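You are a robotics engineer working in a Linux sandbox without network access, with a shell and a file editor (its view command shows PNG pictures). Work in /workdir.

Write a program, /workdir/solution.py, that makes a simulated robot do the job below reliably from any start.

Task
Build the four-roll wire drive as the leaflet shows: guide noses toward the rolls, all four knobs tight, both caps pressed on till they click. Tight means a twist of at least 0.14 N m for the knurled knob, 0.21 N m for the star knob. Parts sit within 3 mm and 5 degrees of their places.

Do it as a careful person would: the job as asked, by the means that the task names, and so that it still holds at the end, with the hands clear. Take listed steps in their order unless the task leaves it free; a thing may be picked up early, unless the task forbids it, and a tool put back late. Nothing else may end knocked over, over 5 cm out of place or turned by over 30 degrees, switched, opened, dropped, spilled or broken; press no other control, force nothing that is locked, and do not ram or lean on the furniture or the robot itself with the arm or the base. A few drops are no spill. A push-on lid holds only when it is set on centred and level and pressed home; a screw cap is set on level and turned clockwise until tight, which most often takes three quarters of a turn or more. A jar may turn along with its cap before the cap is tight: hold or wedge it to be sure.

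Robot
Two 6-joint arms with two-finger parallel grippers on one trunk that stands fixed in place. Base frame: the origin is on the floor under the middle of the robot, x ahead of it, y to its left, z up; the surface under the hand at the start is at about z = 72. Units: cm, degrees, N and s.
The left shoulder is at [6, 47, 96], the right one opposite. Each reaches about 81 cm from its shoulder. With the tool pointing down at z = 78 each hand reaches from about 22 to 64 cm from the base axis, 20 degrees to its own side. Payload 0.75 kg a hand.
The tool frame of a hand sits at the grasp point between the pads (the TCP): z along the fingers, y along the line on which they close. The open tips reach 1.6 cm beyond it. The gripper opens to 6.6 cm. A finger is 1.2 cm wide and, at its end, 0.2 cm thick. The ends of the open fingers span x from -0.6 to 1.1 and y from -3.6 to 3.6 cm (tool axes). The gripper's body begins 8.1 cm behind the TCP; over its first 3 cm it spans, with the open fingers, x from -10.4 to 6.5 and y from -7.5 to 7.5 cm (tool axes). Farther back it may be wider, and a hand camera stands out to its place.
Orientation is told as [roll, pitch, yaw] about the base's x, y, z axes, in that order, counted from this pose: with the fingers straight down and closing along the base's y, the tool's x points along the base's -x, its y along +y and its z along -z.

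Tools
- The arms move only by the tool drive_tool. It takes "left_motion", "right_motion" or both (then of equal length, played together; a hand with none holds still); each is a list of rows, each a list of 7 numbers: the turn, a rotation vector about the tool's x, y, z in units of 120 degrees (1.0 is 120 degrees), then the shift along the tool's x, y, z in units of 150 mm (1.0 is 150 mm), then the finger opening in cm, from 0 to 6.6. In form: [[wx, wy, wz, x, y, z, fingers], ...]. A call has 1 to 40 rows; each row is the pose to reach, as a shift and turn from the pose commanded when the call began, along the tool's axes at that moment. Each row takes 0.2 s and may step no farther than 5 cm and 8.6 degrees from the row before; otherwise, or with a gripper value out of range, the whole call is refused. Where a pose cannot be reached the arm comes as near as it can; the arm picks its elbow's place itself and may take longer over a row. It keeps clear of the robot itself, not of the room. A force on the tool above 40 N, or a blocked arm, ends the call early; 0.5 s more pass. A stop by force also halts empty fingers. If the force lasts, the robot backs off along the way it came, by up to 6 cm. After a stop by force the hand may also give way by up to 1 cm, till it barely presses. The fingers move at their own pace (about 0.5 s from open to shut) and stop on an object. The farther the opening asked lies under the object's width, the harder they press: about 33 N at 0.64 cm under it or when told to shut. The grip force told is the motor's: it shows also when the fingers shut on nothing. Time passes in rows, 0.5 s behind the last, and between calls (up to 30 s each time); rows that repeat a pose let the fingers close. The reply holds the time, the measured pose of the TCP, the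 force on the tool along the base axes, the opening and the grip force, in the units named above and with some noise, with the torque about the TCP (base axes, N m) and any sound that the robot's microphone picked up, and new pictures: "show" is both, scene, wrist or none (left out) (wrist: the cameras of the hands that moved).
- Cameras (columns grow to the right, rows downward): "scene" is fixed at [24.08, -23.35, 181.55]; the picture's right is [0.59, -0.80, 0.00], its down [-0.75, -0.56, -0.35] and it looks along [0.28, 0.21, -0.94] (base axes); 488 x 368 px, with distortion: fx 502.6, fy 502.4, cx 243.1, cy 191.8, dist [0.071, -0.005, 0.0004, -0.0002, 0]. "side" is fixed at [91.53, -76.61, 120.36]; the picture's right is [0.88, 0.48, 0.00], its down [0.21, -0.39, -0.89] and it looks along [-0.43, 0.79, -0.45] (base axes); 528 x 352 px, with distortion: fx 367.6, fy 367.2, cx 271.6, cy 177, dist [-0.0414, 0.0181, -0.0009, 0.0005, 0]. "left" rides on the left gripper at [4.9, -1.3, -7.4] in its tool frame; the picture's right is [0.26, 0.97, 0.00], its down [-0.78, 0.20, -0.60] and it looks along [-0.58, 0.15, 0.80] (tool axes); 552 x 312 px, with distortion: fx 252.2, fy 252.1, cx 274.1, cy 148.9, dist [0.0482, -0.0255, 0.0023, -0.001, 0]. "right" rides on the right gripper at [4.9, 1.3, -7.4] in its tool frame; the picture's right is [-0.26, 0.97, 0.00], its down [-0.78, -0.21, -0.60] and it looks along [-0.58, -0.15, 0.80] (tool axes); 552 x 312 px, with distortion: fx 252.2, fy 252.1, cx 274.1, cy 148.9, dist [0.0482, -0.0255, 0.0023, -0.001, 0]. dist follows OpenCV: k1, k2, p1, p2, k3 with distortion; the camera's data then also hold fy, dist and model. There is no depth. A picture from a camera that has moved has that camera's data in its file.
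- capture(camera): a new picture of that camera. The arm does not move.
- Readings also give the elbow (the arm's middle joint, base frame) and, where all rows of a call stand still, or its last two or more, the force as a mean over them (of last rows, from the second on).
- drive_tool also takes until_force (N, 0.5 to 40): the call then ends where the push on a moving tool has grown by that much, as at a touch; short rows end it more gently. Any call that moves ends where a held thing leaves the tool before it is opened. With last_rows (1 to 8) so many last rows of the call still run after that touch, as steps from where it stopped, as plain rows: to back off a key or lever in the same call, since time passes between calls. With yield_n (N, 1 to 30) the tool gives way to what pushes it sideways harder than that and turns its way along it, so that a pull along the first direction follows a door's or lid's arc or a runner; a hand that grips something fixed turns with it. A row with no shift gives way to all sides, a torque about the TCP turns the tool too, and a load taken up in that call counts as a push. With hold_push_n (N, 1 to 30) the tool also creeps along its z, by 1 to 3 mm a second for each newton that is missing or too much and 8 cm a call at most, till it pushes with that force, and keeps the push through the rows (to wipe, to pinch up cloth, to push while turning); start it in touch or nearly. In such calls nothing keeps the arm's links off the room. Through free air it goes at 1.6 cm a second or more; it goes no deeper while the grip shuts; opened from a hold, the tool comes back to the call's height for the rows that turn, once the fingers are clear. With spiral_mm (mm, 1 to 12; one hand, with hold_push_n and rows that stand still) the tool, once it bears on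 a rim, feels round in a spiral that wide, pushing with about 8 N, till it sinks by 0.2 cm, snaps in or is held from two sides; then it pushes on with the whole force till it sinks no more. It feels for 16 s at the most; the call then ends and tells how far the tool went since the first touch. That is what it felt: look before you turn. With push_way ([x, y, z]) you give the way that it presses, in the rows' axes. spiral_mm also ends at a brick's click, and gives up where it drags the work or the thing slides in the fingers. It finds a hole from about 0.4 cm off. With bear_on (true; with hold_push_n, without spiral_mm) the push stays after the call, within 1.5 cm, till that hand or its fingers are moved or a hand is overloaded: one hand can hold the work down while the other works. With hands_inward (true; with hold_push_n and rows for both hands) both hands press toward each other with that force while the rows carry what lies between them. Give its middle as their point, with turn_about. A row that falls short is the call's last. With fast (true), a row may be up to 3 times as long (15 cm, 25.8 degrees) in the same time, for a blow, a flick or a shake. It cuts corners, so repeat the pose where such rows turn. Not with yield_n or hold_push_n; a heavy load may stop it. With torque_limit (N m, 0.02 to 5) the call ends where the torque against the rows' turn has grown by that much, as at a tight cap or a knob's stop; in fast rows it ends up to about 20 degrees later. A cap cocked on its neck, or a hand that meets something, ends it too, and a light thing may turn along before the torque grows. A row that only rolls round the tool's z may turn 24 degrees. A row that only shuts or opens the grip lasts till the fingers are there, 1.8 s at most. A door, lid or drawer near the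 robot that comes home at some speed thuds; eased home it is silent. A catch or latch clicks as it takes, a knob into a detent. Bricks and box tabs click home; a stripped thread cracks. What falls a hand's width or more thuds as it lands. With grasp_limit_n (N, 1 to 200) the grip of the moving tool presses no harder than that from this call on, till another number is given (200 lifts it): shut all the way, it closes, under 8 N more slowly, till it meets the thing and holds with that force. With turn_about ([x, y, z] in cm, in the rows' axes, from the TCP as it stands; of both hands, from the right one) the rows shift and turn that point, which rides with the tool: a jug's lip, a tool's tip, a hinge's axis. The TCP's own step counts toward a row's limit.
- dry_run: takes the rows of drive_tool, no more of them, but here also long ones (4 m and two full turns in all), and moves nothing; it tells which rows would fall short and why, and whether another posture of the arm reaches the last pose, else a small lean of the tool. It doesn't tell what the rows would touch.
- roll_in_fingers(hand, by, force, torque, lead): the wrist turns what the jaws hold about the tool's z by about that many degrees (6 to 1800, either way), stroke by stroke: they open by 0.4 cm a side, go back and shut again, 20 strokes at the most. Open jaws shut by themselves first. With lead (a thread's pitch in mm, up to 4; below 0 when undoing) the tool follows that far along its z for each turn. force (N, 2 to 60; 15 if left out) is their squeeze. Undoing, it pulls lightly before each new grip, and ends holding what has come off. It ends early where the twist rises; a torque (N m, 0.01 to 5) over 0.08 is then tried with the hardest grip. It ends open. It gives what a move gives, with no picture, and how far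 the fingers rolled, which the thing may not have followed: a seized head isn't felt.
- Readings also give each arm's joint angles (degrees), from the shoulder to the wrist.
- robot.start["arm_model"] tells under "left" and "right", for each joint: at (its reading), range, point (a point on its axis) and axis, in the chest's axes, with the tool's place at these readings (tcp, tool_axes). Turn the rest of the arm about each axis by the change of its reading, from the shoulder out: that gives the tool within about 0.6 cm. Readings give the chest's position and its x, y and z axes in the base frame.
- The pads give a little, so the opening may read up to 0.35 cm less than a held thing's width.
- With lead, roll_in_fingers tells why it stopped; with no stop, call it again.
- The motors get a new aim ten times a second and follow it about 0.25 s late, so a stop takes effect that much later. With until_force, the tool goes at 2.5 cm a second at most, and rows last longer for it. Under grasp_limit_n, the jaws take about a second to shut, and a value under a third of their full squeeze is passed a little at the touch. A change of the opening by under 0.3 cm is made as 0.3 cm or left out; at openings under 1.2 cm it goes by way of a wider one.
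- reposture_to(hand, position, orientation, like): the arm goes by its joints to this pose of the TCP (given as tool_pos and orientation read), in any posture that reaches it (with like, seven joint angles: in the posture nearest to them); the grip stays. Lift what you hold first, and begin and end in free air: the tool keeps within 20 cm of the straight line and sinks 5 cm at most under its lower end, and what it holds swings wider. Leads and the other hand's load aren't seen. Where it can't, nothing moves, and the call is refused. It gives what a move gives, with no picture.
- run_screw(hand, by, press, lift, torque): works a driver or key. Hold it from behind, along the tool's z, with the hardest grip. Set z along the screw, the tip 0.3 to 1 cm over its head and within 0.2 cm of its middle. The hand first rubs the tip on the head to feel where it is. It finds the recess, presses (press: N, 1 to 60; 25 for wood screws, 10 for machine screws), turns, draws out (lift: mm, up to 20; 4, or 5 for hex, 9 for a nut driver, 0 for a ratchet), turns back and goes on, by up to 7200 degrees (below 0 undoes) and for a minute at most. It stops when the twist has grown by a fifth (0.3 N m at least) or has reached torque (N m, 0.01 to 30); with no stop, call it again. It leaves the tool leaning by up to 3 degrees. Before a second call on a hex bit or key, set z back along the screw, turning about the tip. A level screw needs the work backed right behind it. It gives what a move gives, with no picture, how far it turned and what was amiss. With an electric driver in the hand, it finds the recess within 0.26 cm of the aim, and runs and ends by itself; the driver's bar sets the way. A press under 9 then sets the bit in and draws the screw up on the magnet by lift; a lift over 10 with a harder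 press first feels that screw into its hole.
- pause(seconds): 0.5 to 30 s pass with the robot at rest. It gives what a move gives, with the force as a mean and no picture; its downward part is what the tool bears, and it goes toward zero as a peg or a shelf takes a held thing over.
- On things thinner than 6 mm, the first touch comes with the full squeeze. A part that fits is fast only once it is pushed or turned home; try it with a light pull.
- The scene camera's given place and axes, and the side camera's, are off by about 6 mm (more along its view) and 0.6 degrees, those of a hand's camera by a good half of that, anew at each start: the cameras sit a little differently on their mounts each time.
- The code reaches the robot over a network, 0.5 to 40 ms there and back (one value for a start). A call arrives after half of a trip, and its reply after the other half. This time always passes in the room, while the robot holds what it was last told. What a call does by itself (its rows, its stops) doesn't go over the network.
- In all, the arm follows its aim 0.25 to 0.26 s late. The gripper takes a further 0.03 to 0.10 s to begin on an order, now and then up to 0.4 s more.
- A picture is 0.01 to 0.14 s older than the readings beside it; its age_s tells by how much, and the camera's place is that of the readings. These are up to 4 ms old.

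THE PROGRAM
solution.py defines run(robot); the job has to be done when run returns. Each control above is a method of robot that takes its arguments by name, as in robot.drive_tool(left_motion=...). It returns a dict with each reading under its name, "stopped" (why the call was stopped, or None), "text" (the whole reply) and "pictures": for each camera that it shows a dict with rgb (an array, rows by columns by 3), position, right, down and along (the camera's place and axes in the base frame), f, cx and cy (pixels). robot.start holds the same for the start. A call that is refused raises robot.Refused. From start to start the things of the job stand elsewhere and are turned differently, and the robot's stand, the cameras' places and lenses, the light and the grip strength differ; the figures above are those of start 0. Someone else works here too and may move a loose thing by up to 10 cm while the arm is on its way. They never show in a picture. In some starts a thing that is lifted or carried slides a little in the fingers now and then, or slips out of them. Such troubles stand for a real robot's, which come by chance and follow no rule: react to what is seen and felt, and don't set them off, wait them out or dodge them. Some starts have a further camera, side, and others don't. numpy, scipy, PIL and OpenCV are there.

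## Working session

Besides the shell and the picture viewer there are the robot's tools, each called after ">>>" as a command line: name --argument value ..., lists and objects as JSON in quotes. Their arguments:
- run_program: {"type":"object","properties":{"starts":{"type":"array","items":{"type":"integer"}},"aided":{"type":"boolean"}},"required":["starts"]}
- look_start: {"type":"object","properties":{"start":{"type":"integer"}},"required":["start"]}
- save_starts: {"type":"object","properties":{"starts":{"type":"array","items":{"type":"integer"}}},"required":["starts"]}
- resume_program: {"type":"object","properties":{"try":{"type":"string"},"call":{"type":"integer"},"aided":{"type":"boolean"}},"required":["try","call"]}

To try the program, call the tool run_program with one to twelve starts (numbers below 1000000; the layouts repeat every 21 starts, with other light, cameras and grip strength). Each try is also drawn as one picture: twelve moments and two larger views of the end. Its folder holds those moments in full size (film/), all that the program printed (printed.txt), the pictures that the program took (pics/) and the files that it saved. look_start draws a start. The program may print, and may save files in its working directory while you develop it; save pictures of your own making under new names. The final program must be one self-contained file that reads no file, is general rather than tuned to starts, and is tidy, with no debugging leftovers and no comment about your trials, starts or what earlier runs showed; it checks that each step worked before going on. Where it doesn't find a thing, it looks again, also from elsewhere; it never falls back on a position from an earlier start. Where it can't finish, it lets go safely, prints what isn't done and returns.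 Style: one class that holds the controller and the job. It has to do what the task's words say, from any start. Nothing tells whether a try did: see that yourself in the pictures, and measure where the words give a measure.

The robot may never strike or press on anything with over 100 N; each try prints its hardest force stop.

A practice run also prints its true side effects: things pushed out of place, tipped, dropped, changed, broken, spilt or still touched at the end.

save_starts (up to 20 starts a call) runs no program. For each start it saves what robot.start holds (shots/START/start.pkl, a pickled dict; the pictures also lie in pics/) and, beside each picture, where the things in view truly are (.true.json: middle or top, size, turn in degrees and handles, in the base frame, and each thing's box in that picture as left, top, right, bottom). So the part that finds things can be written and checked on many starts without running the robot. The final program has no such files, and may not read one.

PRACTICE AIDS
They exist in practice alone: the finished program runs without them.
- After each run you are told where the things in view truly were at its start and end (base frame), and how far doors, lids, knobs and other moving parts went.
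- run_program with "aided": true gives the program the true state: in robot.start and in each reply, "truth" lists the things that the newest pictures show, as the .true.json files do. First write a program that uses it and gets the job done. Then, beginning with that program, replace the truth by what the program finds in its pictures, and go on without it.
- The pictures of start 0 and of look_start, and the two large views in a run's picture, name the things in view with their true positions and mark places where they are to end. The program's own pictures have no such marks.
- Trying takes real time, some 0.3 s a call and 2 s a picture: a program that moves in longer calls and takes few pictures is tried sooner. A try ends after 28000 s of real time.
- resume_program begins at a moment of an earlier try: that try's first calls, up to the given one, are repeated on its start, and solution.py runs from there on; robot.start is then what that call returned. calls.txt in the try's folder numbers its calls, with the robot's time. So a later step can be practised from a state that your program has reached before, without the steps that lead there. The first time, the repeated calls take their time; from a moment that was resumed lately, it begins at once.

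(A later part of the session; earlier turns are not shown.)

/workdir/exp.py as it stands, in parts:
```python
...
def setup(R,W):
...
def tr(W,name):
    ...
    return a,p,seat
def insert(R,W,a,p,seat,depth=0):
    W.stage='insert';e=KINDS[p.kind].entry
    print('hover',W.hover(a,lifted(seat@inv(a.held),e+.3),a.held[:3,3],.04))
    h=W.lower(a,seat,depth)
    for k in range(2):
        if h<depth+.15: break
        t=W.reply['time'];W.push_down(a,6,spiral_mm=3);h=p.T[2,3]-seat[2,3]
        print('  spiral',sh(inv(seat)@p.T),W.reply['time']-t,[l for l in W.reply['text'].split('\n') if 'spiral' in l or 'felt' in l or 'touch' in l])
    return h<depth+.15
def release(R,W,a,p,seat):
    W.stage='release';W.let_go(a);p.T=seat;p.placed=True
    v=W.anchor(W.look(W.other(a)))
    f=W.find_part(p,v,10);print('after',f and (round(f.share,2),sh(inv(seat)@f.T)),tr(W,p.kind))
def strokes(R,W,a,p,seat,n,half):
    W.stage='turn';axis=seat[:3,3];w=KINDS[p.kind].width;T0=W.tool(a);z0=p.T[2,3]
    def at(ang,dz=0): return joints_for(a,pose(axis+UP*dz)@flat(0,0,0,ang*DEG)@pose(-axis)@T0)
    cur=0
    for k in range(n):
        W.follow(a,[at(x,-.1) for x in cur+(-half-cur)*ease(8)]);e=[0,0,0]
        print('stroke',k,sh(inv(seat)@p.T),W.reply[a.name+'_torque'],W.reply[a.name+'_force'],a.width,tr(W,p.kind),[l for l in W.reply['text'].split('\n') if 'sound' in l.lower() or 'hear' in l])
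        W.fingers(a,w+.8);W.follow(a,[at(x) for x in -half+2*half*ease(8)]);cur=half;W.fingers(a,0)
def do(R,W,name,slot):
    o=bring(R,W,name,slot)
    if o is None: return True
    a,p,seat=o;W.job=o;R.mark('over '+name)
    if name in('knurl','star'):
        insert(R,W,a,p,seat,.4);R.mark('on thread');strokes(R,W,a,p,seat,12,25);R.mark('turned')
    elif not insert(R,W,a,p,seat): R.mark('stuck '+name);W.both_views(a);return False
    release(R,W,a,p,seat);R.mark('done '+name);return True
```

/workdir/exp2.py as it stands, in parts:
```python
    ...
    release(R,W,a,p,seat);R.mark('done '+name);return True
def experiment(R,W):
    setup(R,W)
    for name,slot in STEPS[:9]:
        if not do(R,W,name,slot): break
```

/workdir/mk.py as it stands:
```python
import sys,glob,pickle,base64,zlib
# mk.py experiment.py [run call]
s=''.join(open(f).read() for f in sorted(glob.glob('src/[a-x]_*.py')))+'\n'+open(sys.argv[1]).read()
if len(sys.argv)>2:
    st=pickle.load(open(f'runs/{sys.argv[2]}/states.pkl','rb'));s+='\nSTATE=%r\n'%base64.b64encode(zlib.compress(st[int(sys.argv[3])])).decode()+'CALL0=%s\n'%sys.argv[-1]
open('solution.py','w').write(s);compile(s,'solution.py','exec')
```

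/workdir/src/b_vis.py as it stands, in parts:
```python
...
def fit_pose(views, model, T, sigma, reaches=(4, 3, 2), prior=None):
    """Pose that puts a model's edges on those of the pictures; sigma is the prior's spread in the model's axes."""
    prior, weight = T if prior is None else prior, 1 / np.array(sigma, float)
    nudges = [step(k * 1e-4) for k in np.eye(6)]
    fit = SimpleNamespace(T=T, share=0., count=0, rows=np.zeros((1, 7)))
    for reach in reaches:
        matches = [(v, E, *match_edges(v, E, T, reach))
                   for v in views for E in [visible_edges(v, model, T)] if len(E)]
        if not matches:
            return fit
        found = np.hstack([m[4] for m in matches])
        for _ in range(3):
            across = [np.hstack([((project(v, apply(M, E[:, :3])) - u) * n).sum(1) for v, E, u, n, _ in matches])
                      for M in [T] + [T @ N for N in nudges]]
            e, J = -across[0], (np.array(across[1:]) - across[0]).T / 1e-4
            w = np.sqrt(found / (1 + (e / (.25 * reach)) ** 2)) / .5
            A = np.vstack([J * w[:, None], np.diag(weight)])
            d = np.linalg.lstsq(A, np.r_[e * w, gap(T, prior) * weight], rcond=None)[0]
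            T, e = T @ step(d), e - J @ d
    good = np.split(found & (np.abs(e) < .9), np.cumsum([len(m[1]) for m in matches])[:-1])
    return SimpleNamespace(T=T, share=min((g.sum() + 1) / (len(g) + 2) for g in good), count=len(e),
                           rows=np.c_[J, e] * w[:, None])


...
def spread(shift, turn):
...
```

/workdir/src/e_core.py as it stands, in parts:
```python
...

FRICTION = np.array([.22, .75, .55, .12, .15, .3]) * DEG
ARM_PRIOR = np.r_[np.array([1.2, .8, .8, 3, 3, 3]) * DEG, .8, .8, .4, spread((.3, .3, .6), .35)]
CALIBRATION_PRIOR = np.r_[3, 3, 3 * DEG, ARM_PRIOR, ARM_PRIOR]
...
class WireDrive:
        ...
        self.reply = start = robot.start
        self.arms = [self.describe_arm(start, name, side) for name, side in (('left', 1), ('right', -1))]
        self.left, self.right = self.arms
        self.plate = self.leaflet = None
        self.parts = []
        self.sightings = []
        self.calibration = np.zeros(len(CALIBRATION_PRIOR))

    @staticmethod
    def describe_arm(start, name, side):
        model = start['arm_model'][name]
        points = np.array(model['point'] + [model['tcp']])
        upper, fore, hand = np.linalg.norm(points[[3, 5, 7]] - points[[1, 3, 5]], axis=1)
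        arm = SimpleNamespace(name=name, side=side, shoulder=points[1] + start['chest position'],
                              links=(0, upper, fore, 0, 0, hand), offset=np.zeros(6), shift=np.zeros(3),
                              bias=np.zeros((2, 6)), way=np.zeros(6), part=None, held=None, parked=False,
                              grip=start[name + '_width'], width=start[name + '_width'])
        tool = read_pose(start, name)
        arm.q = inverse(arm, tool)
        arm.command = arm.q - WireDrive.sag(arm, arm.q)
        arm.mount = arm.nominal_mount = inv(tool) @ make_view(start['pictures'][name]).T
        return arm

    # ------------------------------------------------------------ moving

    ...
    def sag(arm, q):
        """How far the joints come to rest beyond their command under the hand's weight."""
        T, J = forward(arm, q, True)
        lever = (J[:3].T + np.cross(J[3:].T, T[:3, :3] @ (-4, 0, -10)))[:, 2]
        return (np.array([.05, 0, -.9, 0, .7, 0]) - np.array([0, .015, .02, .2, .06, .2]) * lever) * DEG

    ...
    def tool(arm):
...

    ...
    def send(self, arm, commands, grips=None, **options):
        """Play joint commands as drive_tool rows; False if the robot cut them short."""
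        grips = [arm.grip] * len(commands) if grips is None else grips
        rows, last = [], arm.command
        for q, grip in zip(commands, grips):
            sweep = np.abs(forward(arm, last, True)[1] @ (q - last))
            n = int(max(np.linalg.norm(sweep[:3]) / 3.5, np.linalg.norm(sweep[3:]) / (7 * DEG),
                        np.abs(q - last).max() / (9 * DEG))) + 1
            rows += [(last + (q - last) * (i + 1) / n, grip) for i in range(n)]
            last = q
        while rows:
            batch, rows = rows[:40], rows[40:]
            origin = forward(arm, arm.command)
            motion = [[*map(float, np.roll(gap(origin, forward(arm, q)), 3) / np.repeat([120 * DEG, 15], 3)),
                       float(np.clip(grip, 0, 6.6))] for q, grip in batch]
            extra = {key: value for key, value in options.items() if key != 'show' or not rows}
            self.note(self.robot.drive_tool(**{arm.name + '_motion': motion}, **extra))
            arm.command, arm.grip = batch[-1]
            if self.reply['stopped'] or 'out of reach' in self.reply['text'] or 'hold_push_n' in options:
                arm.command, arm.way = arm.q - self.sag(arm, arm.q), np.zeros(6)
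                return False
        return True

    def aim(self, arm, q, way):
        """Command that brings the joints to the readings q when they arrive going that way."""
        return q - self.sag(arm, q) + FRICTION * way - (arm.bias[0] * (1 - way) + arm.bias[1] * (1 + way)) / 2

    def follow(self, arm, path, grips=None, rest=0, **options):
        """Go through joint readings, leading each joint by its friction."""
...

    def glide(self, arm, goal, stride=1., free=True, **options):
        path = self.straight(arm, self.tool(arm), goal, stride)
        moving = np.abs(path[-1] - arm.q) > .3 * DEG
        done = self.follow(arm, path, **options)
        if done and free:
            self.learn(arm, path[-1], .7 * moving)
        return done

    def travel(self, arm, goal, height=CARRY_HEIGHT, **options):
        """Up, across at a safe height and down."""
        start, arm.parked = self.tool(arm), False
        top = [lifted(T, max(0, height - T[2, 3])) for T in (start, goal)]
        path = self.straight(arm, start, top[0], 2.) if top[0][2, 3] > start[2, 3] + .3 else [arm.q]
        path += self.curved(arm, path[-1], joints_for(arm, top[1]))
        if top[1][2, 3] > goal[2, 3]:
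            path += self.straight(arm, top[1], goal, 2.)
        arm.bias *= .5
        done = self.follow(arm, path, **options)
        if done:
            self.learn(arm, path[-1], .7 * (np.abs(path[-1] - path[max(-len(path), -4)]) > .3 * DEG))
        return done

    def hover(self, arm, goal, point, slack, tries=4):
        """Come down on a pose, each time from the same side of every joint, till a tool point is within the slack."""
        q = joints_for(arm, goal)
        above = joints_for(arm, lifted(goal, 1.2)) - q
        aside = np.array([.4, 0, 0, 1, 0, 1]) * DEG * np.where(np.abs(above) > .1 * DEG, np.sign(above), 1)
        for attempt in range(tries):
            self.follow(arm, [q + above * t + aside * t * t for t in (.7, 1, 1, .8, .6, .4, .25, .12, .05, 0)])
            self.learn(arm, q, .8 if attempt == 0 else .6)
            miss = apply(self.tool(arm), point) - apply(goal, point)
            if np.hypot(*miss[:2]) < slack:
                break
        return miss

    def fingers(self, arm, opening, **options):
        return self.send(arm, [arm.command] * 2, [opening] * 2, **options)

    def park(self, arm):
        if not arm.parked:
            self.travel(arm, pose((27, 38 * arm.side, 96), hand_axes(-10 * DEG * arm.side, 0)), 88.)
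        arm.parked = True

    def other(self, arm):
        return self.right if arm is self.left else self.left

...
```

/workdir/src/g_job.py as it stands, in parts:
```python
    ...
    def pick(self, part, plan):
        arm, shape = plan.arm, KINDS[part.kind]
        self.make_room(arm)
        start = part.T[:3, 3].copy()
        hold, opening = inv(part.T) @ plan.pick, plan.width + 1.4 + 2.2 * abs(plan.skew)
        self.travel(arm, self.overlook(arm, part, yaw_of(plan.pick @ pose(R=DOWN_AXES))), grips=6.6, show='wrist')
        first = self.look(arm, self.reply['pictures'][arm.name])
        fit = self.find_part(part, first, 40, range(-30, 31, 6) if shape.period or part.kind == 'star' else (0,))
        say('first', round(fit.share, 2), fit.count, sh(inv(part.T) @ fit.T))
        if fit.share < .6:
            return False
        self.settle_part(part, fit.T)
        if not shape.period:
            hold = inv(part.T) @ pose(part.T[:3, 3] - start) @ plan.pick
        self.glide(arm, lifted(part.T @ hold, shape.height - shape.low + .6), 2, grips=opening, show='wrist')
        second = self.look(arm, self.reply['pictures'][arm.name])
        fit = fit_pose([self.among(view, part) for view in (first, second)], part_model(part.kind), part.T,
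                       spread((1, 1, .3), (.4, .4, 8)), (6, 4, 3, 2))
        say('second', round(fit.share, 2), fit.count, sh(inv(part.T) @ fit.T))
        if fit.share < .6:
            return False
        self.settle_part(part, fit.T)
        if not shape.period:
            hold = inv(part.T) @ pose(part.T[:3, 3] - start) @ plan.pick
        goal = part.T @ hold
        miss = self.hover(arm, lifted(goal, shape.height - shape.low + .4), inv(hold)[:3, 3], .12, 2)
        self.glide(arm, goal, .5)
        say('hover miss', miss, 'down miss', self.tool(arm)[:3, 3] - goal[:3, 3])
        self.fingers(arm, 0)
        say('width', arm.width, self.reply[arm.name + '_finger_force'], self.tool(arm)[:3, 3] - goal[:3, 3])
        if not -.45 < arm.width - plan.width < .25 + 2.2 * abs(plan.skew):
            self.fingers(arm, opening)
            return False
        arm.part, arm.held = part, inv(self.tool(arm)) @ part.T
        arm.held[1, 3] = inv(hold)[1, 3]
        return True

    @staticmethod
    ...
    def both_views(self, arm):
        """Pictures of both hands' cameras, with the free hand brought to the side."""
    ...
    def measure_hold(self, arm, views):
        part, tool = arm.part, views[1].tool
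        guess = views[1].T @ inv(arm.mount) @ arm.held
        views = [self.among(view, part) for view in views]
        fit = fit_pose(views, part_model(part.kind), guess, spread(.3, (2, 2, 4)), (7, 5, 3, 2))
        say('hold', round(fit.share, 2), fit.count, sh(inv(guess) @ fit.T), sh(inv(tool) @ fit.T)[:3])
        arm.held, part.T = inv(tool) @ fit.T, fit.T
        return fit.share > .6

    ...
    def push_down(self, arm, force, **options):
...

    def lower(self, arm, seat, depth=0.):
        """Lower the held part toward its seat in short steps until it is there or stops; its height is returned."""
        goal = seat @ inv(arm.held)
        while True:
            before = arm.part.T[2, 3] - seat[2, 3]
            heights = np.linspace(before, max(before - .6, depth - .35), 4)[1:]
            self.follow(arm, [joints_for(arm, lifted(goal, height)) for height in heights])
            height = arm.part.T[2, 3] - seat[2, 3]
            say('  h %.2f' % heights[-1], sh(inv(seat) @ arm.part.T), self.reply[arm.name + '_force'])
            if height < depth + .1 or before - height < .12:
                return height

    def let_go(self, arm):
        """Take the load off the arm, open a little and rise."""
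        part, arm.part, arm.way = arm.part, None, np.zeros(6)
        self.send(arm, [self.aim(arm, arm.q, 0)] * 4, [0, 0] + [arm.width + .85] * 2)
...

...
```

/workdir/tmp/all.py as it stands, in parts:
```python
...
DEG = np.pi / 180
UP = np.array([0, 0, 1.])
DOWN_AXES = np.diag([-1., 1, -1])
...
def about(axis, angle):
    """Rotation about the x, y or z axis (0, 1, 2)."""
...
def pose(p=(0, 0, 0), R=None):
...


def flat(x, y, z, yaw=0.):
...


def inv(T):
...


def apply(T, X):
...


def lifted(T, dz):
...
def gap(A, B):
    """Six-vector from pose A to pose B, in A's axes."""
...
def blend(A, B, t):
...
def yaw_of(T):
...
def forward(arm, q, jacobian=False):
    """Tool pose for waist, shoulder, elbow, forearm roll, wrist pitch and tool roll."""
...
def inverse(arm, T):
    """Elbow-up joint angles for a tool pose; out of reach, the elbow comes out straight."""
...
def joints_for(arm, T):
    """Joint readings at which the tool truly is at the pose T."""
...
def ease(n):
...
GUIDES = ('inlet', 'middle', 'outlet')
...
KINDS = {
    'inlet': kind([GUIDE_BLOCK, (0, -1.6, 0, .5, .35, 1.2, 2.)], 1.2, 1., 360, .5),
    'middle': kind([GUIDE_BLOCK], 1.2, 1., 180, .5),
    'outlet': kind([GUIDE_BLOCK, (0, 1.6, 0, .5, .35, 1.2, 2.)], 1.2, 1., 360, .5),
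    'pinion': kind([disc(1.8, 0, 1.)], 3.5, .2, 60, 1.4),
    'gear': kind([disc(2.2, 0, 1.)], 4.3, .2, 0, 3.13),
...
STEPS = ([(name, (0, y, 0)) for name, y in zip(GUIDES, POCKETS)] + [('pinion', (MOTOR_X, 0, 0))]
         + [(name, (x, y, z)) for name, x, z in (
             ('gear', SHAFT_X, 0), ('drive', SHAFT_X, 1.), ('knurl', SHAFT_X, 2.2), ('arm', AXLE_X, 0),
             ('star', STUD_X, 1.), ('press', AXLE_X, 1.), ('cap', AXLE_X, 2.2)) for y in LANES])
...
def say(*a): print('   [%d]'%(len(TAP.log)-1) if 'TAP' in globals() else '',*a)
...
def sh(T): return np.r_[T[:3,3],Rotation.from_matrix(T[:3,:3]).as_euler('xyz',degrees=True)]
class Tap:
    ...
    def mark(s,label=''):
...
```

```bash
cd /workdir && cat > t41.py <<'E'
exec(open('t40.py').read().split('def feats')[0])
data=[d for d in data if segs[d[0]][0]!='012_start1']
def lever(a,q):
    T,J=forward(a,q,True)
    return (J[:3].T+np.cross(J[3:].T,T[:3,:3]@(0,0,-10)))[:,2],np.cross(J[3:].T,T[:3,:3]@(-4,0,0))[:,2]
def sagm(a,q,P):
    l1,l2=lever(a,q)
    return P[:6]*(l1+P[6]*l2)*-.1+np.array([0,P[7]*np.cos(q[1])+P[8]*np.cos(q[1]+q[2]),P[9]*np.cos(q[1]+q[2]),0,0,0])+P[10:16]
wt=np.array([np.where(d[6]>1.5*DEG,1,.3) for d in data])
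def resid(x):
    P=x[:22];G=x[22:].reshape(-1,6);C=[]
    for s,g in zip(segs,G):
        q=inverse(s[4],s[3]);c=forward(s[4],q-(sagm(s[4],q,P)+g)*DEG)
        if s[2]==0: c[:3,:3]=DOWN_AXES
        C.append(c)
    return np.array([(d[2]-inverse(d[4],C[d[0]]@d[1]))/DEG-sagm(d[4],d[2],P)+P[16:22]*d[3] for d in data])
for gs,cs in((.3,1),(.03,1),(.03,.001)):
    pri=np.r_[[.01]*10,[.2/cs]*6,[.01]*6,np.hstack([[.2/(gs if s[2] else .5)]*6 for s in segs])]
    x=least_squares(lambda x:np.r_[(resid(x)*wt).ravel(),x*pri],np.zeros(22+6*len(segs)),loss='soft_l1',f_scale=.4,max_nfev=6).x
    r=resid(x);print(gs,cs,r.std(0),np.median(np.abs(r),0)*1.5);print(x[:6],x[6:10],x[10:16],x[16:22])
    for k,s in enumerate(segs):
        m=np.array([d[0]==k for d in data])
        if m.sum()>3: print('  ',s[:3],m.sum(),x[22:].reshape(-1,6)[k],r[m].mean(0),r[m].std(0))
E
time python t41.py
```

```text
276 21
0.3 1 [0.18 0.20 0.26 0.18 0.24 0.27] [0.16 0.18 0.23 0.16 0.24 0.26]
[ 0.00  0.04  0.01  0.35  0.82 -0.99] [ 0.14  1.12 -0.32  0.65] [ 0.09  0.41 -0.15  0.04 -0.12  0.07] [0.28 0.74 0.29 0.13 0.10 0.25]
   ('015_start2', 'left', 0) 18 [-0.08  0.05  0.05 -0.04  0.01  0.00] [-0.18 -0.08 -0.03  0.12 -0.03 -0.07] [0.10 0.16 0.21 0.20 0.25 0.31]
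   ('015_start2', 'left', 32) 19 [ 0.03  0.03 -0.07  0.03  0.31  0.13] [ 0.00 -0.00  0.05 -0.02  0.02 -0.01] [0.17 0.19 0.19 0.13 0.18 0.22]
   ('015_start2', 'right', 0) 20 [ 0.11  0.02 -0.01  0.05 -0.02  0.00] [ 0.06 -0.13 -0.02  0.06  0.07 -0.14] [0.19 0.28 0.32 0.19 0.24 0.27]
   ('015_start2', 'right', 63) 9 [-0.12  0.10 -0.47 -0.05  0.52 -0.08] [-0.00 -0.01  0.16  0.05  0.04 -0.16] [0.10 0.08 0.24 0.17 0.24 0.22]
   ('015_start3', 'left', 0) 33 [-0.04  0.07  0.13 -0.02  0.06  0.00] [-0.09  0.05  0.02  0.04 -0.03  0.03] [0.15 0.17 0.24 0.19 0.21 0.27]
   ('015_start3', 'left', 53) 95 [ 0.11  0.14 -0.28 -0.01  0.29  0.06] [ 0.04  0.02  0.02 -0.03 -0.01  0.00] [0.15 0.16 0.24 0.13 0.23 0.23]
   ('015_start3', 'right', 0) 10 [ 0.12 -0.10 -0.01  0.05  0.05 -0.00] [ 0.19 -0.06 -0.09 -0.07  0.01 -0.08] [0.13 0.28 0.36 0.14 0.37 0.25]
   ('015_start19', 'left', 0) 18 [-0.08  0.01  0.10 -0.04  0.07  0.00] [-0.10 -0.06  0.01  0.04  0.09 -0.00] [0.11 0.26 0.34 0.22 0.30 0.26]
   ('015_start19', 'right', 0) 9 [ 0.18 -0.10  0.00  0.08  0.05  0.00] [ 0.24 -0.05  0.03 -0.05 -0.05 -0.08] [0.20 0.23 0.27 0.34 0.18 0.44]
0.03 1 [0.17 0.20 0.30 0.20 0.25 0.27] [0.15 0.20 0.27 0.17 0.24 0.25]
[ 0.00  0.02 -0.04  0.57  1.00  1.35] [-0.79  1.21 -0.01  0.37] [0.12 0.23 0.17 0.06 0.16 0.11] [0.29 0.75 0.25 0.14 0.04 0.27]
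   ('015_start2', 'left', 0) 18 [-0.13  0.08  0.02 -0.07 -0.03  0.00] [-0.19  0.06 -0.30  0.15  0.02 -0.15] [0.11 0.16 0.23 0.24 0.22 0.38]
   ('015_start2', 'left', 32) 19 [ 0.01 -0.01  0.01 -0.01  0.05  0.01] [-0.03 -0.02  0.02 -0.05 -0.01 -0.10] [0.16 0.19 0.21 0.19 0.19 0.23]
   ('015_start2', 'right', 0) 20 [ 0.13  0.06 -0.06  0.06 -0.08 -0.00] [ 0.05 -0.03 -0.23  0.02  0.05 -0.13] [0.19 0.27 0.35 0.17 0.27 0.27]
   ('015_start2', 'right', 63) 9 [-0.01 -0.01 -0.00  0.01  0.06 -0.04] [0.15 0.04 0.24 0.07 0.05 0.01] [0.13 0.13 0.27 0.23 0.35 0.25]
   ('015_start3', 'left', 0) 33 [-0.08  0.07  0.13 -0.04  0.06  0.00] [-0.08  0.11 -0.11  0.04  0.02 -0.01] [0.15 0.16 0.24 0.20 0.25 0.26]
   ('015_start3', 'left', 53) 95 [ 0.06  0.02 -0.03  0.00  0.06  0.06] [ 0.00 -0.02  0.08 -0.07  0.03 -0.00] [0.15 0.17 0.25 0.13 0.23 0.23]
   ('015_start3', 'right', 0) 10 [ 0.15 -0.10 -0.07  0.06 -0.01 -0.00] [ 0.18  0.01 -0.24 -0.08  0.08 -0.14] [0.13 0.30 0.34 0.16 0.38 0.24]
   ('015_start19', 'left', 0) 18 [-0.11  0.02  0.08 -0.05  0.05  0.00] [-0.08  0.03 -0.18  0.05  0.08 -0.06] [0.09 0.24 0.32 0.23 0.24 0.28]
   ('015_start19', 'right', 0) 9 [ 0.21 -0.07 -0.05  0.09  0.00  0.00] [ 0.23  0.02 -0.10 -0.04  0.01 -0.10] [0.20 0.23 0.26 0.32 0.25 0.42]
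0.03 0.001 [0.17 0.23 0.28 0.19 0.25 0.27] [0.15 0.21 0.25 0.18 0.22 0.25]
[0.00 0.25 0.11 0.31 0.47 0.00] [-0.00  0.48 -0.46  0.06] [0.00 0.00 0.03 0.00 0.03 0.00] [0.28 0.80 0.24 0.14 0.06 0.26]
   ('015_start2', 'left', 0) 18 [-0.05  0.04  0.02 -0.02 -0.01  0.00] [-0.14 -0.13 -0.02  0.17 -0.07 -0.05] [0.10 0.17 0.21 0.21 0.23 0.32]
   ('015_start2', 'left', 32) 19 [ 0.01 -0.02  0.02  0.03  0.14  0.15] [-0.03  0.07  0.05 -0.07 -0.07 -0.02] [0.16 0.22 0.23 0.14 0.17 0.22]
   ('015_start2', 'right', 0) 20 [ 0.14  0.01 -0.04  0.07 -0.03  0.00] [ 0.08 -0.15 -0.06  0.09  0.05 -0.13] [0.18 0.25 0.37 0.18 0.28 0.27]
   ('015_start2', 'right', 63) 9 [-0.01 -0.01  0.00  0.01  0.08 -0.03] [ 0.16  0.13  0.30  0.06 -0.16  0.14] [0.14 0.17 0.27 0.19 0.29 0.24]
   ('015_start3', 'left', 0) 33 [-0.01  0.01  0.10 -0.00  0.07 -0.00] [-0.06 -0.03  0.01  0.11 -0.03  0.01] [0.16 0.19 0.24 0.19 0.22 0.28]
   ('015_start3', 'left', 53) 95 [ 0.07  0.03 -0.06  0.02  0.18  0.14] [-0.01  0.02  0.08 -0.00 -0.02  0.06] [0.15 0.19 0.26 0.14 0.23 0.23]
   ('015_start3', 'right', 0) 10 [ 0.17 -0.08 -0.05  0.06 -0.00  0.00] [ 0.21 -0.07 -0.13 -0.01 -0.05 -0.08] [0.14 0.30 0.36 0.14 0.40 0.25]
   ('015_start19', 'left', 0) 18 [-0.03 -0.01  0.07 -0.02  0.06 -0.00] [-0.04 -0.10  0.01  0.10  0.03  0.03] [0.12 0.29 0.33 0.22 0.24 0.26]
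   ('015_start19', 'right', 0) 9 [ 0.20 -0.08 -0.01  0.08  0.03  0.00] [ 0.23 -0.07 -0.00  0.00 -0.09 -0.11] [0.20 0.24 0.25 0.34 0.19 0.45]
real	1m14.317s
user	1m15.405s
sys	0m0.133s
```

```bash
cd /workdir && python - <<'E'
import re
s=open('src/e_core.py').read()
s=s.replace("FRICTION = np.array([.22, .75, .55, .12, .15, .3]) * DEG\n","FRICTION = np.array([.28, .8, .27, .14, .08, .26]) * DEG\nSAG = np.array([0, .025, .011, .031, .047, 0]) * DEG\n")
s=s.replace("bias=np.zeros((2, 6)), way=np.zeros(6), part=None","trim=np.zeros(6), way=np.zeros(6), friction=FRICTION.copy(), part=None")
a=s.index("        lever = (J[:3].T");b=s.index("    @staticmethod\n    def tool(arm)")
s=s[:a]+"        return -SAG * (J[:3].T + np.cross(J[3:].T, -10 * T[:3, 2]))[:, 2]\n\n"+s[b:]
s=s.replace("return q - self.sag(arm, q) + FRICTION * way - (arm.bias[0] * (1 - way) + arm.bias[1] * (1 + way)) / 2","return q - self.sag(arm, q) + arm.friction * way + arm.trim")
s=s.replace("arm.command, arm.way = arm.q - self.sag(arm, arm.q), np.zeros(6)\n","arm.command, arm.way, arm.trim = arm.q - self.sag(arm, arm.q), np.zeros(6), np.zeros(6)\n")
a=s.index("    @staticmethod\n    def learn");b=s.index("    def glide")
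s=s[:a]+'''    @staticmethod
    def learn(arm, path):
        """After a free move: book the miss of the joints that ran to the end on the command and on their friction."""
        miss = (arm.q - path[-1] - arm.trim).clip(-DEG, DEG)
        miss *= (path[-1] - path[max(-len(path), -5)]) * arm.way > .5 * DEG
        arm.command = arm.command + .2 * miss
        arm.friction = (arm.friction - .1 * miss * arm.way).clip(.3 * FRICTION, 2 * FRICTION)

'''+s[b:]
s=s.replace('''        moving = np.abs(path[-1] - arm.q) > .3 * DEG
        done = self.follow(arm, path, **options)
        if done and free:
            self.learn(arm, path[-1], .7 * moving)
''','''        done = self.follow(arm, path, **options)
        if done and free:
            self.learn(arm, path)
''')
s=s.replace("        arm.bias *= .5\n","        arm.trim = np.zeros(6)\n").replace("self.learn(arm, path[-1], .7 * (np.abs(path[-1] - path[max(-len(path), -4)]) > .3 * DEG))","self.learn(arm, path)")
a=s.index("    def hover");b=s.index("    def fingers")
s=s[:a]+'''    def hover(self, arm, goal, point, slack, tries=4):
        """Come down on a pose, each time from the same side of every joint, till a tool point is within the slack."""
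        q = joints_for(arm, goal)
        above = joints_for(arm, lifted(goal, .8)) - q
        arm.way = np.where(np.abs(above) > .05 * DEG, -np.sign(above), 1)
        back = above - arm.way * (2 * arm.friction + np.array([.2, 0, .2, .3, .3, .3]) * DEG)
        for attempt in range(tries):
            command = self.aim(arm, q, arm.way)
            self.send(arm, [command + back * t for t in (1, 1, 1, .7, .45, .28, .15, .06, 0, 0)])
            miss = apply(self.tool(arm), point) - apply(goal, point)
            say('   hover', miss, (arm.q - q) / DEG)
            if np.hypot(*miss[:2]) < slack:
                break
            if attempt < tries - 1:
                arm.trim = arm.trim - (arm.q - q) * (.9 if attempt == 0 else .7)
        return miss

    def slide(self, arm, start, goal, n=4, **options):
        """Shift the command as from one pose to another, leaving the lead of every joint as it is."""
        origin = arm.command - joints_for(arm, start)
        return self.send(arm, [origin + joints_for(arm, blend(start, goal, t)) for t in np.arange(1, n + 1) / n], **options)

'''+s[b:]
open('src/e_core.py','w').write(s)
s=open('src/b_vis.py').read()
s=s.replace('''    """Pose that puts a model's edges on those of the pictures; sigma is the prior's spread in the model's axes."""
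    prior, weight = T if prior is None else prior, 1 / np.array(sigma, float)''','''    """Pose that puts a model's edges on those of the pictures. The prior's spread is given along the model's axes,
    or as a matrix whose columns are its independent errors."""
    prior, weight = T if prior is None else prior, np.linalg.inv(np.diag(sigma) if np.ndim(sigma) == 1 else sigma)''')
s=s.replace("A = np.vstack([J * w[:, None], np.diag(weight)])","A = np.vstack([J * w[:, None], weight])").replace("gap(T, prior) * weight]","weight @ gap(T, prior)]")
open('src/b_vis.py','w').write(s)
s=open('src/g_job.py').read()
s=s.replace('''        arm.part, arm.held = part, inv(self.tool(arm)) @ part.T
        arm.held[1, 3] = inv(hold)[1, 3]
        return True
''','''        arm.part, arm.square = part, inv(hold) @ flat(0, 0, 0, plan.skew)
        arm.held = self.between_pads(arm, inv(self.tool(arm)) @ part.T)
        return True

    @staticmethod
    def between_pads(arm, held):
        """A pose in the hand as the pads allow it: centred between them and pivoted only about their axis."""
        turn = held[:3, :3] @ arm.square[:3, :3].T
        return pose((held[0, 3], arm.square[1, 3], held[2, 3]),
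                    about(1, np.arctan2(turn[0, 2] - turn[2, 0], turn[0, 0] + turn[2, 2])) @ arm.square[:3, :3])

    @staticmethod
    def hold_errors(arm):
        """The ways in which the held part may lie off its pose in the hand, as columns in its own axes."""
        name, across = arm.part.kind, arm.square[1, :3]
        axes, pad = np.c_[np.cross(across, UP), across, UP], UP * (KINDS[name].low + .4)
        ways = np.block([[axes, np.cross(pad, axes.T).T], [0 * axes, axes]])
        return ways * spread((.25, .04, .25), (.6, 3, .5 if name in GUIDES else 4))
''')
s=s.replace('''        guess = views[1].T @ inv(arm.mount) @ arm.held
''','''        hand = views[1].T @ inv(arm.mount)
        guess, prior = hand @ arm.held, hand @ self.between_pads(arm, arm.held)
''').replace("guess, spread(.3, (2, 2, 4)), (7, 5, 3, 2))","guess, self.hold_errors(arm), (7, 5, 3, 2), prior)")
s=s.replace('''        miss = self.hover(arm, lifted(goal, shape.height - shape.low + .4), inv(hold)[:3, 3], .12, 2)
        self.glide(arm, goal, .5)
''','''        above = lifted(goal, shape.height - shape.low + .4)
        miss = self.hover(arm, above, inv(hold)[:3, 3], .12, 3)
        self.slide(arm, lifted(above, miss[2]), goal, 6)
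''')
a=s.index("    def lower");b=s.index("    def let_go")
s=s[:a]+'''    def lower(self, arm, seat, depth=0.):
        """Lower the held part toward its seat in short steps until it is there or stops; its height is returned."""
        goal = seat @ inv(arm.held)
        while True:
            before = arm.part.T[2, 3] - seat[2, 3]
            after = max(before - .5, depth - .3)
            self.slide(arm, lifted(goal, before), lifted(goal, after), 3)
            height = arm.part.T[2, 3] - seat[2, 3]
            say('  h %.2f' % after, sh(inv(seat) @ arm.part.T), self.reply[arm.name + '_force'])
            if height < depth + .1 or before - height < .15:
                return height

'''+s[b:]
s=s.replace("part, arm.part, arm.way = arm.part, None, np.zeros(6)","part, arm.part, arm.way, arm.trim = arm.part, None, np.zeros(6), np.zeros(6)")
s=s.replace("if fit.share < .6:","if fit.share < .5:")
open('src/g_job.py','w').write(s)
s=open('exp.py').read()
a=s.index("def insert");b=s.index("def release")
s=s[:a]+'''def extra(W): return [l for l in W.reply['text'].split('\\n') if not l.startswith(('left_','right_','time','chest','truth')) and 'joints allow' not in l]
def insert(R,W,a,p,seat,depth=0):
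    W.stage='insert';e=KINDS[p.kind].entry
    for k in range(3):
        W.hover(a,lifted(seat@inv(a.held),e+.3),a.held[:3,3],.04)
        h=W.lower(a,seat,depth)
        if h<depth+.15: break
        t=W.reply['time'];W.push_down(a,6,spiral_mm=3);h=p.T[2,3]-seat[2,3]
        print('  spiral',sh(inv(seat)@p.T),W.reply['time']-t,extra(W))
        if h<depth+.2: break
        W.glide(a,lifted(W.tool(a),e+1.-h));W.glide(a,lifted(seat@inv(a.held),e+1.));W.measure_hold(a,W.both_views(a))
    return h<depth+.2
'''+s[b:]
a=s.index("def strokes");b=s.index("def do(")
s=s[:a]+'''def strokes(R,W,a,p,seat,n,half):
    W.stage='turn';axis=seat[:3,3];w=KINDS[p.kind].width;T0=W.tool(a);z0=p.T[2,3];a.trim=np.zeros(6);dz=0
    def at(ang,dz=0): return joints_for(a,pose(axis+UP*dz)@flat(0,0,0,ang*DEG)@pose(-axis)@T0)
    cur=0
    for k in range(n):
        z=p.T[2,3];y=yaw_of(W.tool(a))
        W.follow(a,[at(x,dz-.15) for x in cur+(-half-cur)*ease(9)],torque_limit=.3);dz+=p.T[2,3]-z
        print('stroke',k,sh(inv(seat)@p.T),W.reply[a.name+'_torque'],W.reply[a.name+'_force'],a.width,tr(W,p.kind),extra(W))
        if W.reply['stopped']: break
        W.fingers(a,w+.8);W.follow(a,[at(x,dz) for x in -half+2*half*ease(9)],show='wrist' if k%4==0 else 'none');cur=half
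        print('    ',tr(W,p.kind)) if k%4==0 else 0
        W.fingers(a,0)
'''+s[b:]
s=s.replace("insert(R,W,a,p,seat,.4);R.mark('on thread');strokes(R,W,a,p,seat,12,25)","W.hover(a,lifted(seat@inv(a.held),KINDS[name].entry+.3),a.held[:3,3],.04);W.lower(a,seat);R.mark('on thread');W.both_views(a);print(tr(W,name));strokes(R,W,a,p,seat,24,22)")
open('exp.py','w').write(s)
open('exp2.py','w').write(s+'''def experiment(R,W):
    setup(R,W)
    for name,slot in [STEPS[i] for i in (3,4,5,6,7,8,9)]:
        if not do(R,W,name,slot): break
''')
E
python mk.py exp2.py
```

```text
(no output)
```

>>> run_program --starts '[2]' --aided true

```text
start 2: the program ran to its end; ended at 684 s after 286 calls; force stops 0; side effects: none; picture: runs/016_start2/film.png
truly, at the start (base frame, cm): motor pinion middle [35.9, 5.4, 72.5], turned -99.0 degrees; inlet wire guide middle [55.7, 19.1, 73.3], turned -59.0 degrees; middle wire guide middle [48.8, 26.0, 73.3], turned -110.0 degrees; outlet wire guide middle [51.5, 20.0, 73.3], turned -82.0 degrees; drive gear middle [55.2, 12.5, 72.5], turned -99.0 degrees; drive roll middle [35.7, 12.0, 72.6], turned -112.0 degrees; pressure arm middle [46.0, -19.8, 73.5], turned -60.0 degrees; pressure roll middle [39.9, -27.8, 72.6], turned -93.0 degrees; drive gear middle [64.2, 14.7, 72.5], turned -73.0 degrees; drive roll middle [43.8, 9.5, 72.6], turned -61.0 degrees; pressure arm middle [62.2, -22.2, 73.5], turned -81.0 degrees; pressure roll middle [46.4, -29.8, 72.6], turned -67.0 degrees; knurled knob middle [61.7, 24.4, 72.7], turned -58.0 degrees; star knob middle [60.9, -27.7, 73.0], turned -89.0 degrees; axle cap middle [40.7, -36.4, 72.7], turned -105.0 degrees; knurled knob middle [68.5, 24.7, 72.7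], turned -74.0 degrees
truly, at the end (base frame, cm): motor pinion middle [50.2, -4.5, 78.0], turned -93.0 degrees; inlet wire guide middle [55.7, 19.1, 73.3], turned -59.0 degrees; middle wire guide middle [48.8, 26.0, 73.3], turned -110.0 degrees; outlet wire guide middle [51.5, 20.0, 73.3], turned -82.0 degrees; drive gear middle [52.0, -8.1, 78.0], turned -71.0 degrees; drive roll middle [52.0, -0.9, 79.1], turned -12.0 degrees; pressure arm middle [46.0, -19.8, 73.5], turned -60.0 degrees; pressure roll middle [39.9, -27.8, 72.6], turned -93.0 degrees; drive gear middle [52.0, -0.9, 78.0], turned -113.0 degrees; drive roll middle [52.0, -8.1, 79.1], turned 15.0 degrees; pressure arm middle [62.2, -22.2, 73.5], turned -81.0 degrees; pressure roll middle [46.4, -29.8, 72.6], turned -67.0 degrees; knurled knob middle [52.0, -0.9, 80.8], turned -45.0 degrees; star knob middle [60.9, -27.7, 73.0], turned -89.0 degrees; axle cap middle [40.7, -36.4, 72.7], turned -105.0 degrees; knurled knob middle [56.2, -9.1, 78.2], turned -78.0 degrees
url left merit 0.73 tilt 48.0
   [255] first 0.88 64 [ 0.02 -0.02 -0.03  0.05 -0.09  0.00]
   [256] second 0.88 128 [-0.01  0.02  0.03  0.05 -0.13 -1.77]
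   [257]    hover [-0.04 -0.05 -0.11] [-0.00  0.17 -0.12 -0.07  0.18  0.42]
   [258] hover miss [-0.04 -0.05 -0.11] down miss [-0.09  0.06 -0.02]
   [259] width 2.41 32.8 [0.00 0.02 0.02]
   [262] plate right 0.81 128 [ 0.02  0.15 -0.04 -0.07 -0.15  0.13]
   [262] plate left 0.81 106 [-0.10  0.05  0.06  0.07 -0.02  0.19]
   [262] hold 0.77 98 [ 0.01  0.01  0.08  0.43 -0.06 -0.03] [1.01 0.04 1.77]
== mark 262 over knurl t 635.0
   [263]    hover [-0.17  0.09 -0.26] [-0.01 -0.08  0.49 -0.32 -0.10 -0.21]
   [264]    hover [ 0.11 -0.02 -0.06] [-0.05  0.30 -0.39  0.78  0.09 -0.05]
   [265]    hover [-0.08 -0.05  0.15] [-0.11 -0.22  0.22  0.35 -0.09 -0.21]
   [266]    hover [ 0.16 -0.08  0.19] [ 0.06  0.06 -0.28  0.25 -0.21 -0.25]
   [267]   h 0.92 [ 0.15 -0.13  1.01 -0.54 -0.09  0.10] [0.0, -0.8, 2.1]
   [268]   h 0.51 [ 0.17 -0.21  0.97 -0.81 -0.21  0.11] [-1.2, 2.5, 4.7]
== mark 268 on thread t 647.7
   [270] plate right 0.91 118 [ 0.03  0.18 -0.04 -0.00 -0.15  0.15]
   [270] plate left 0.83 86 [-0.08  0.06  0.04 -0.04 -0.02  0.12]
[([52.0, -0.9, 80.8], -45.0, 0), ([52.2, -8.3, 81.4], -63.0, 1)]
stroke 0 [  0.05  -0.32   0.97  -0.95  -0.51 -21.55] [0.02, -0.03, 0.06] [-5.3, 4.9, 3.6] 2.41 [([52.0, -0.9, 80.8], -45.0, 0), ([52.1, -8.3, 81.4], -85.0, 1)] []
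     [([52.0, -0.9, 80.8], -45.0, 0), ([52.6, -8.6, 81.1], -99.0, 50)]
stroke 1 [  0.20  -0.21   0.97  -1.14  -0.32 -21.52] [-0.01, -0.02, 0.0] [-4.9, 2.7, 1.5] 2.18 [([52.0, -0.9, 80.8], -45.0, 0), ([52.7, -8.9, 81.1], -125.0, 45)] []
stroke 2 [  0.08  -0.21   0.81  -0.56  -0.41 -21.69] [-0.04, -0.02, 0.05] [-4.9, 4.2, 2.5] 0.0 [([52.0, -0.9, 80.8], -45.0, 0), ([56.2, -9.1, 78.2], -78.0, 0)] []
  [283] stopped: stopped in row 8 (left hand): the held thing left the tool; the commanded pose is now the measured one []
stroke 3 [ 0.20 -0.24  0.76 -0.58 -0.34 -1.75] [-0.04, -0.01, 0.0] [-0.1, 0.4, 1.0] 0.0 [([52.0, -0.9, 80.8], -45.0, 0), ([56.2, -9.1, 78.2], -78.0, 0)] ['stopped in row 8 (left hand): the held thing left the tool; the commanded pose is now the measured one']
== mark 283 turned t 680.7
   [286] plate right 0.89 120 [ 0.02  0.16 -0.05 -0.03 -0.09  0.15]
after (np.float64(0.53), array([-0.30,  0.83,  0.67, -0.07, -0.11,  0.93])) [([52.0, -0.9, 80.8], -45.0, 0), ([56.2, -9.1, 78.2], -78.0, 0)]
== mark 286 done knurl t 683.8
== mark 286 end t 683.8
```

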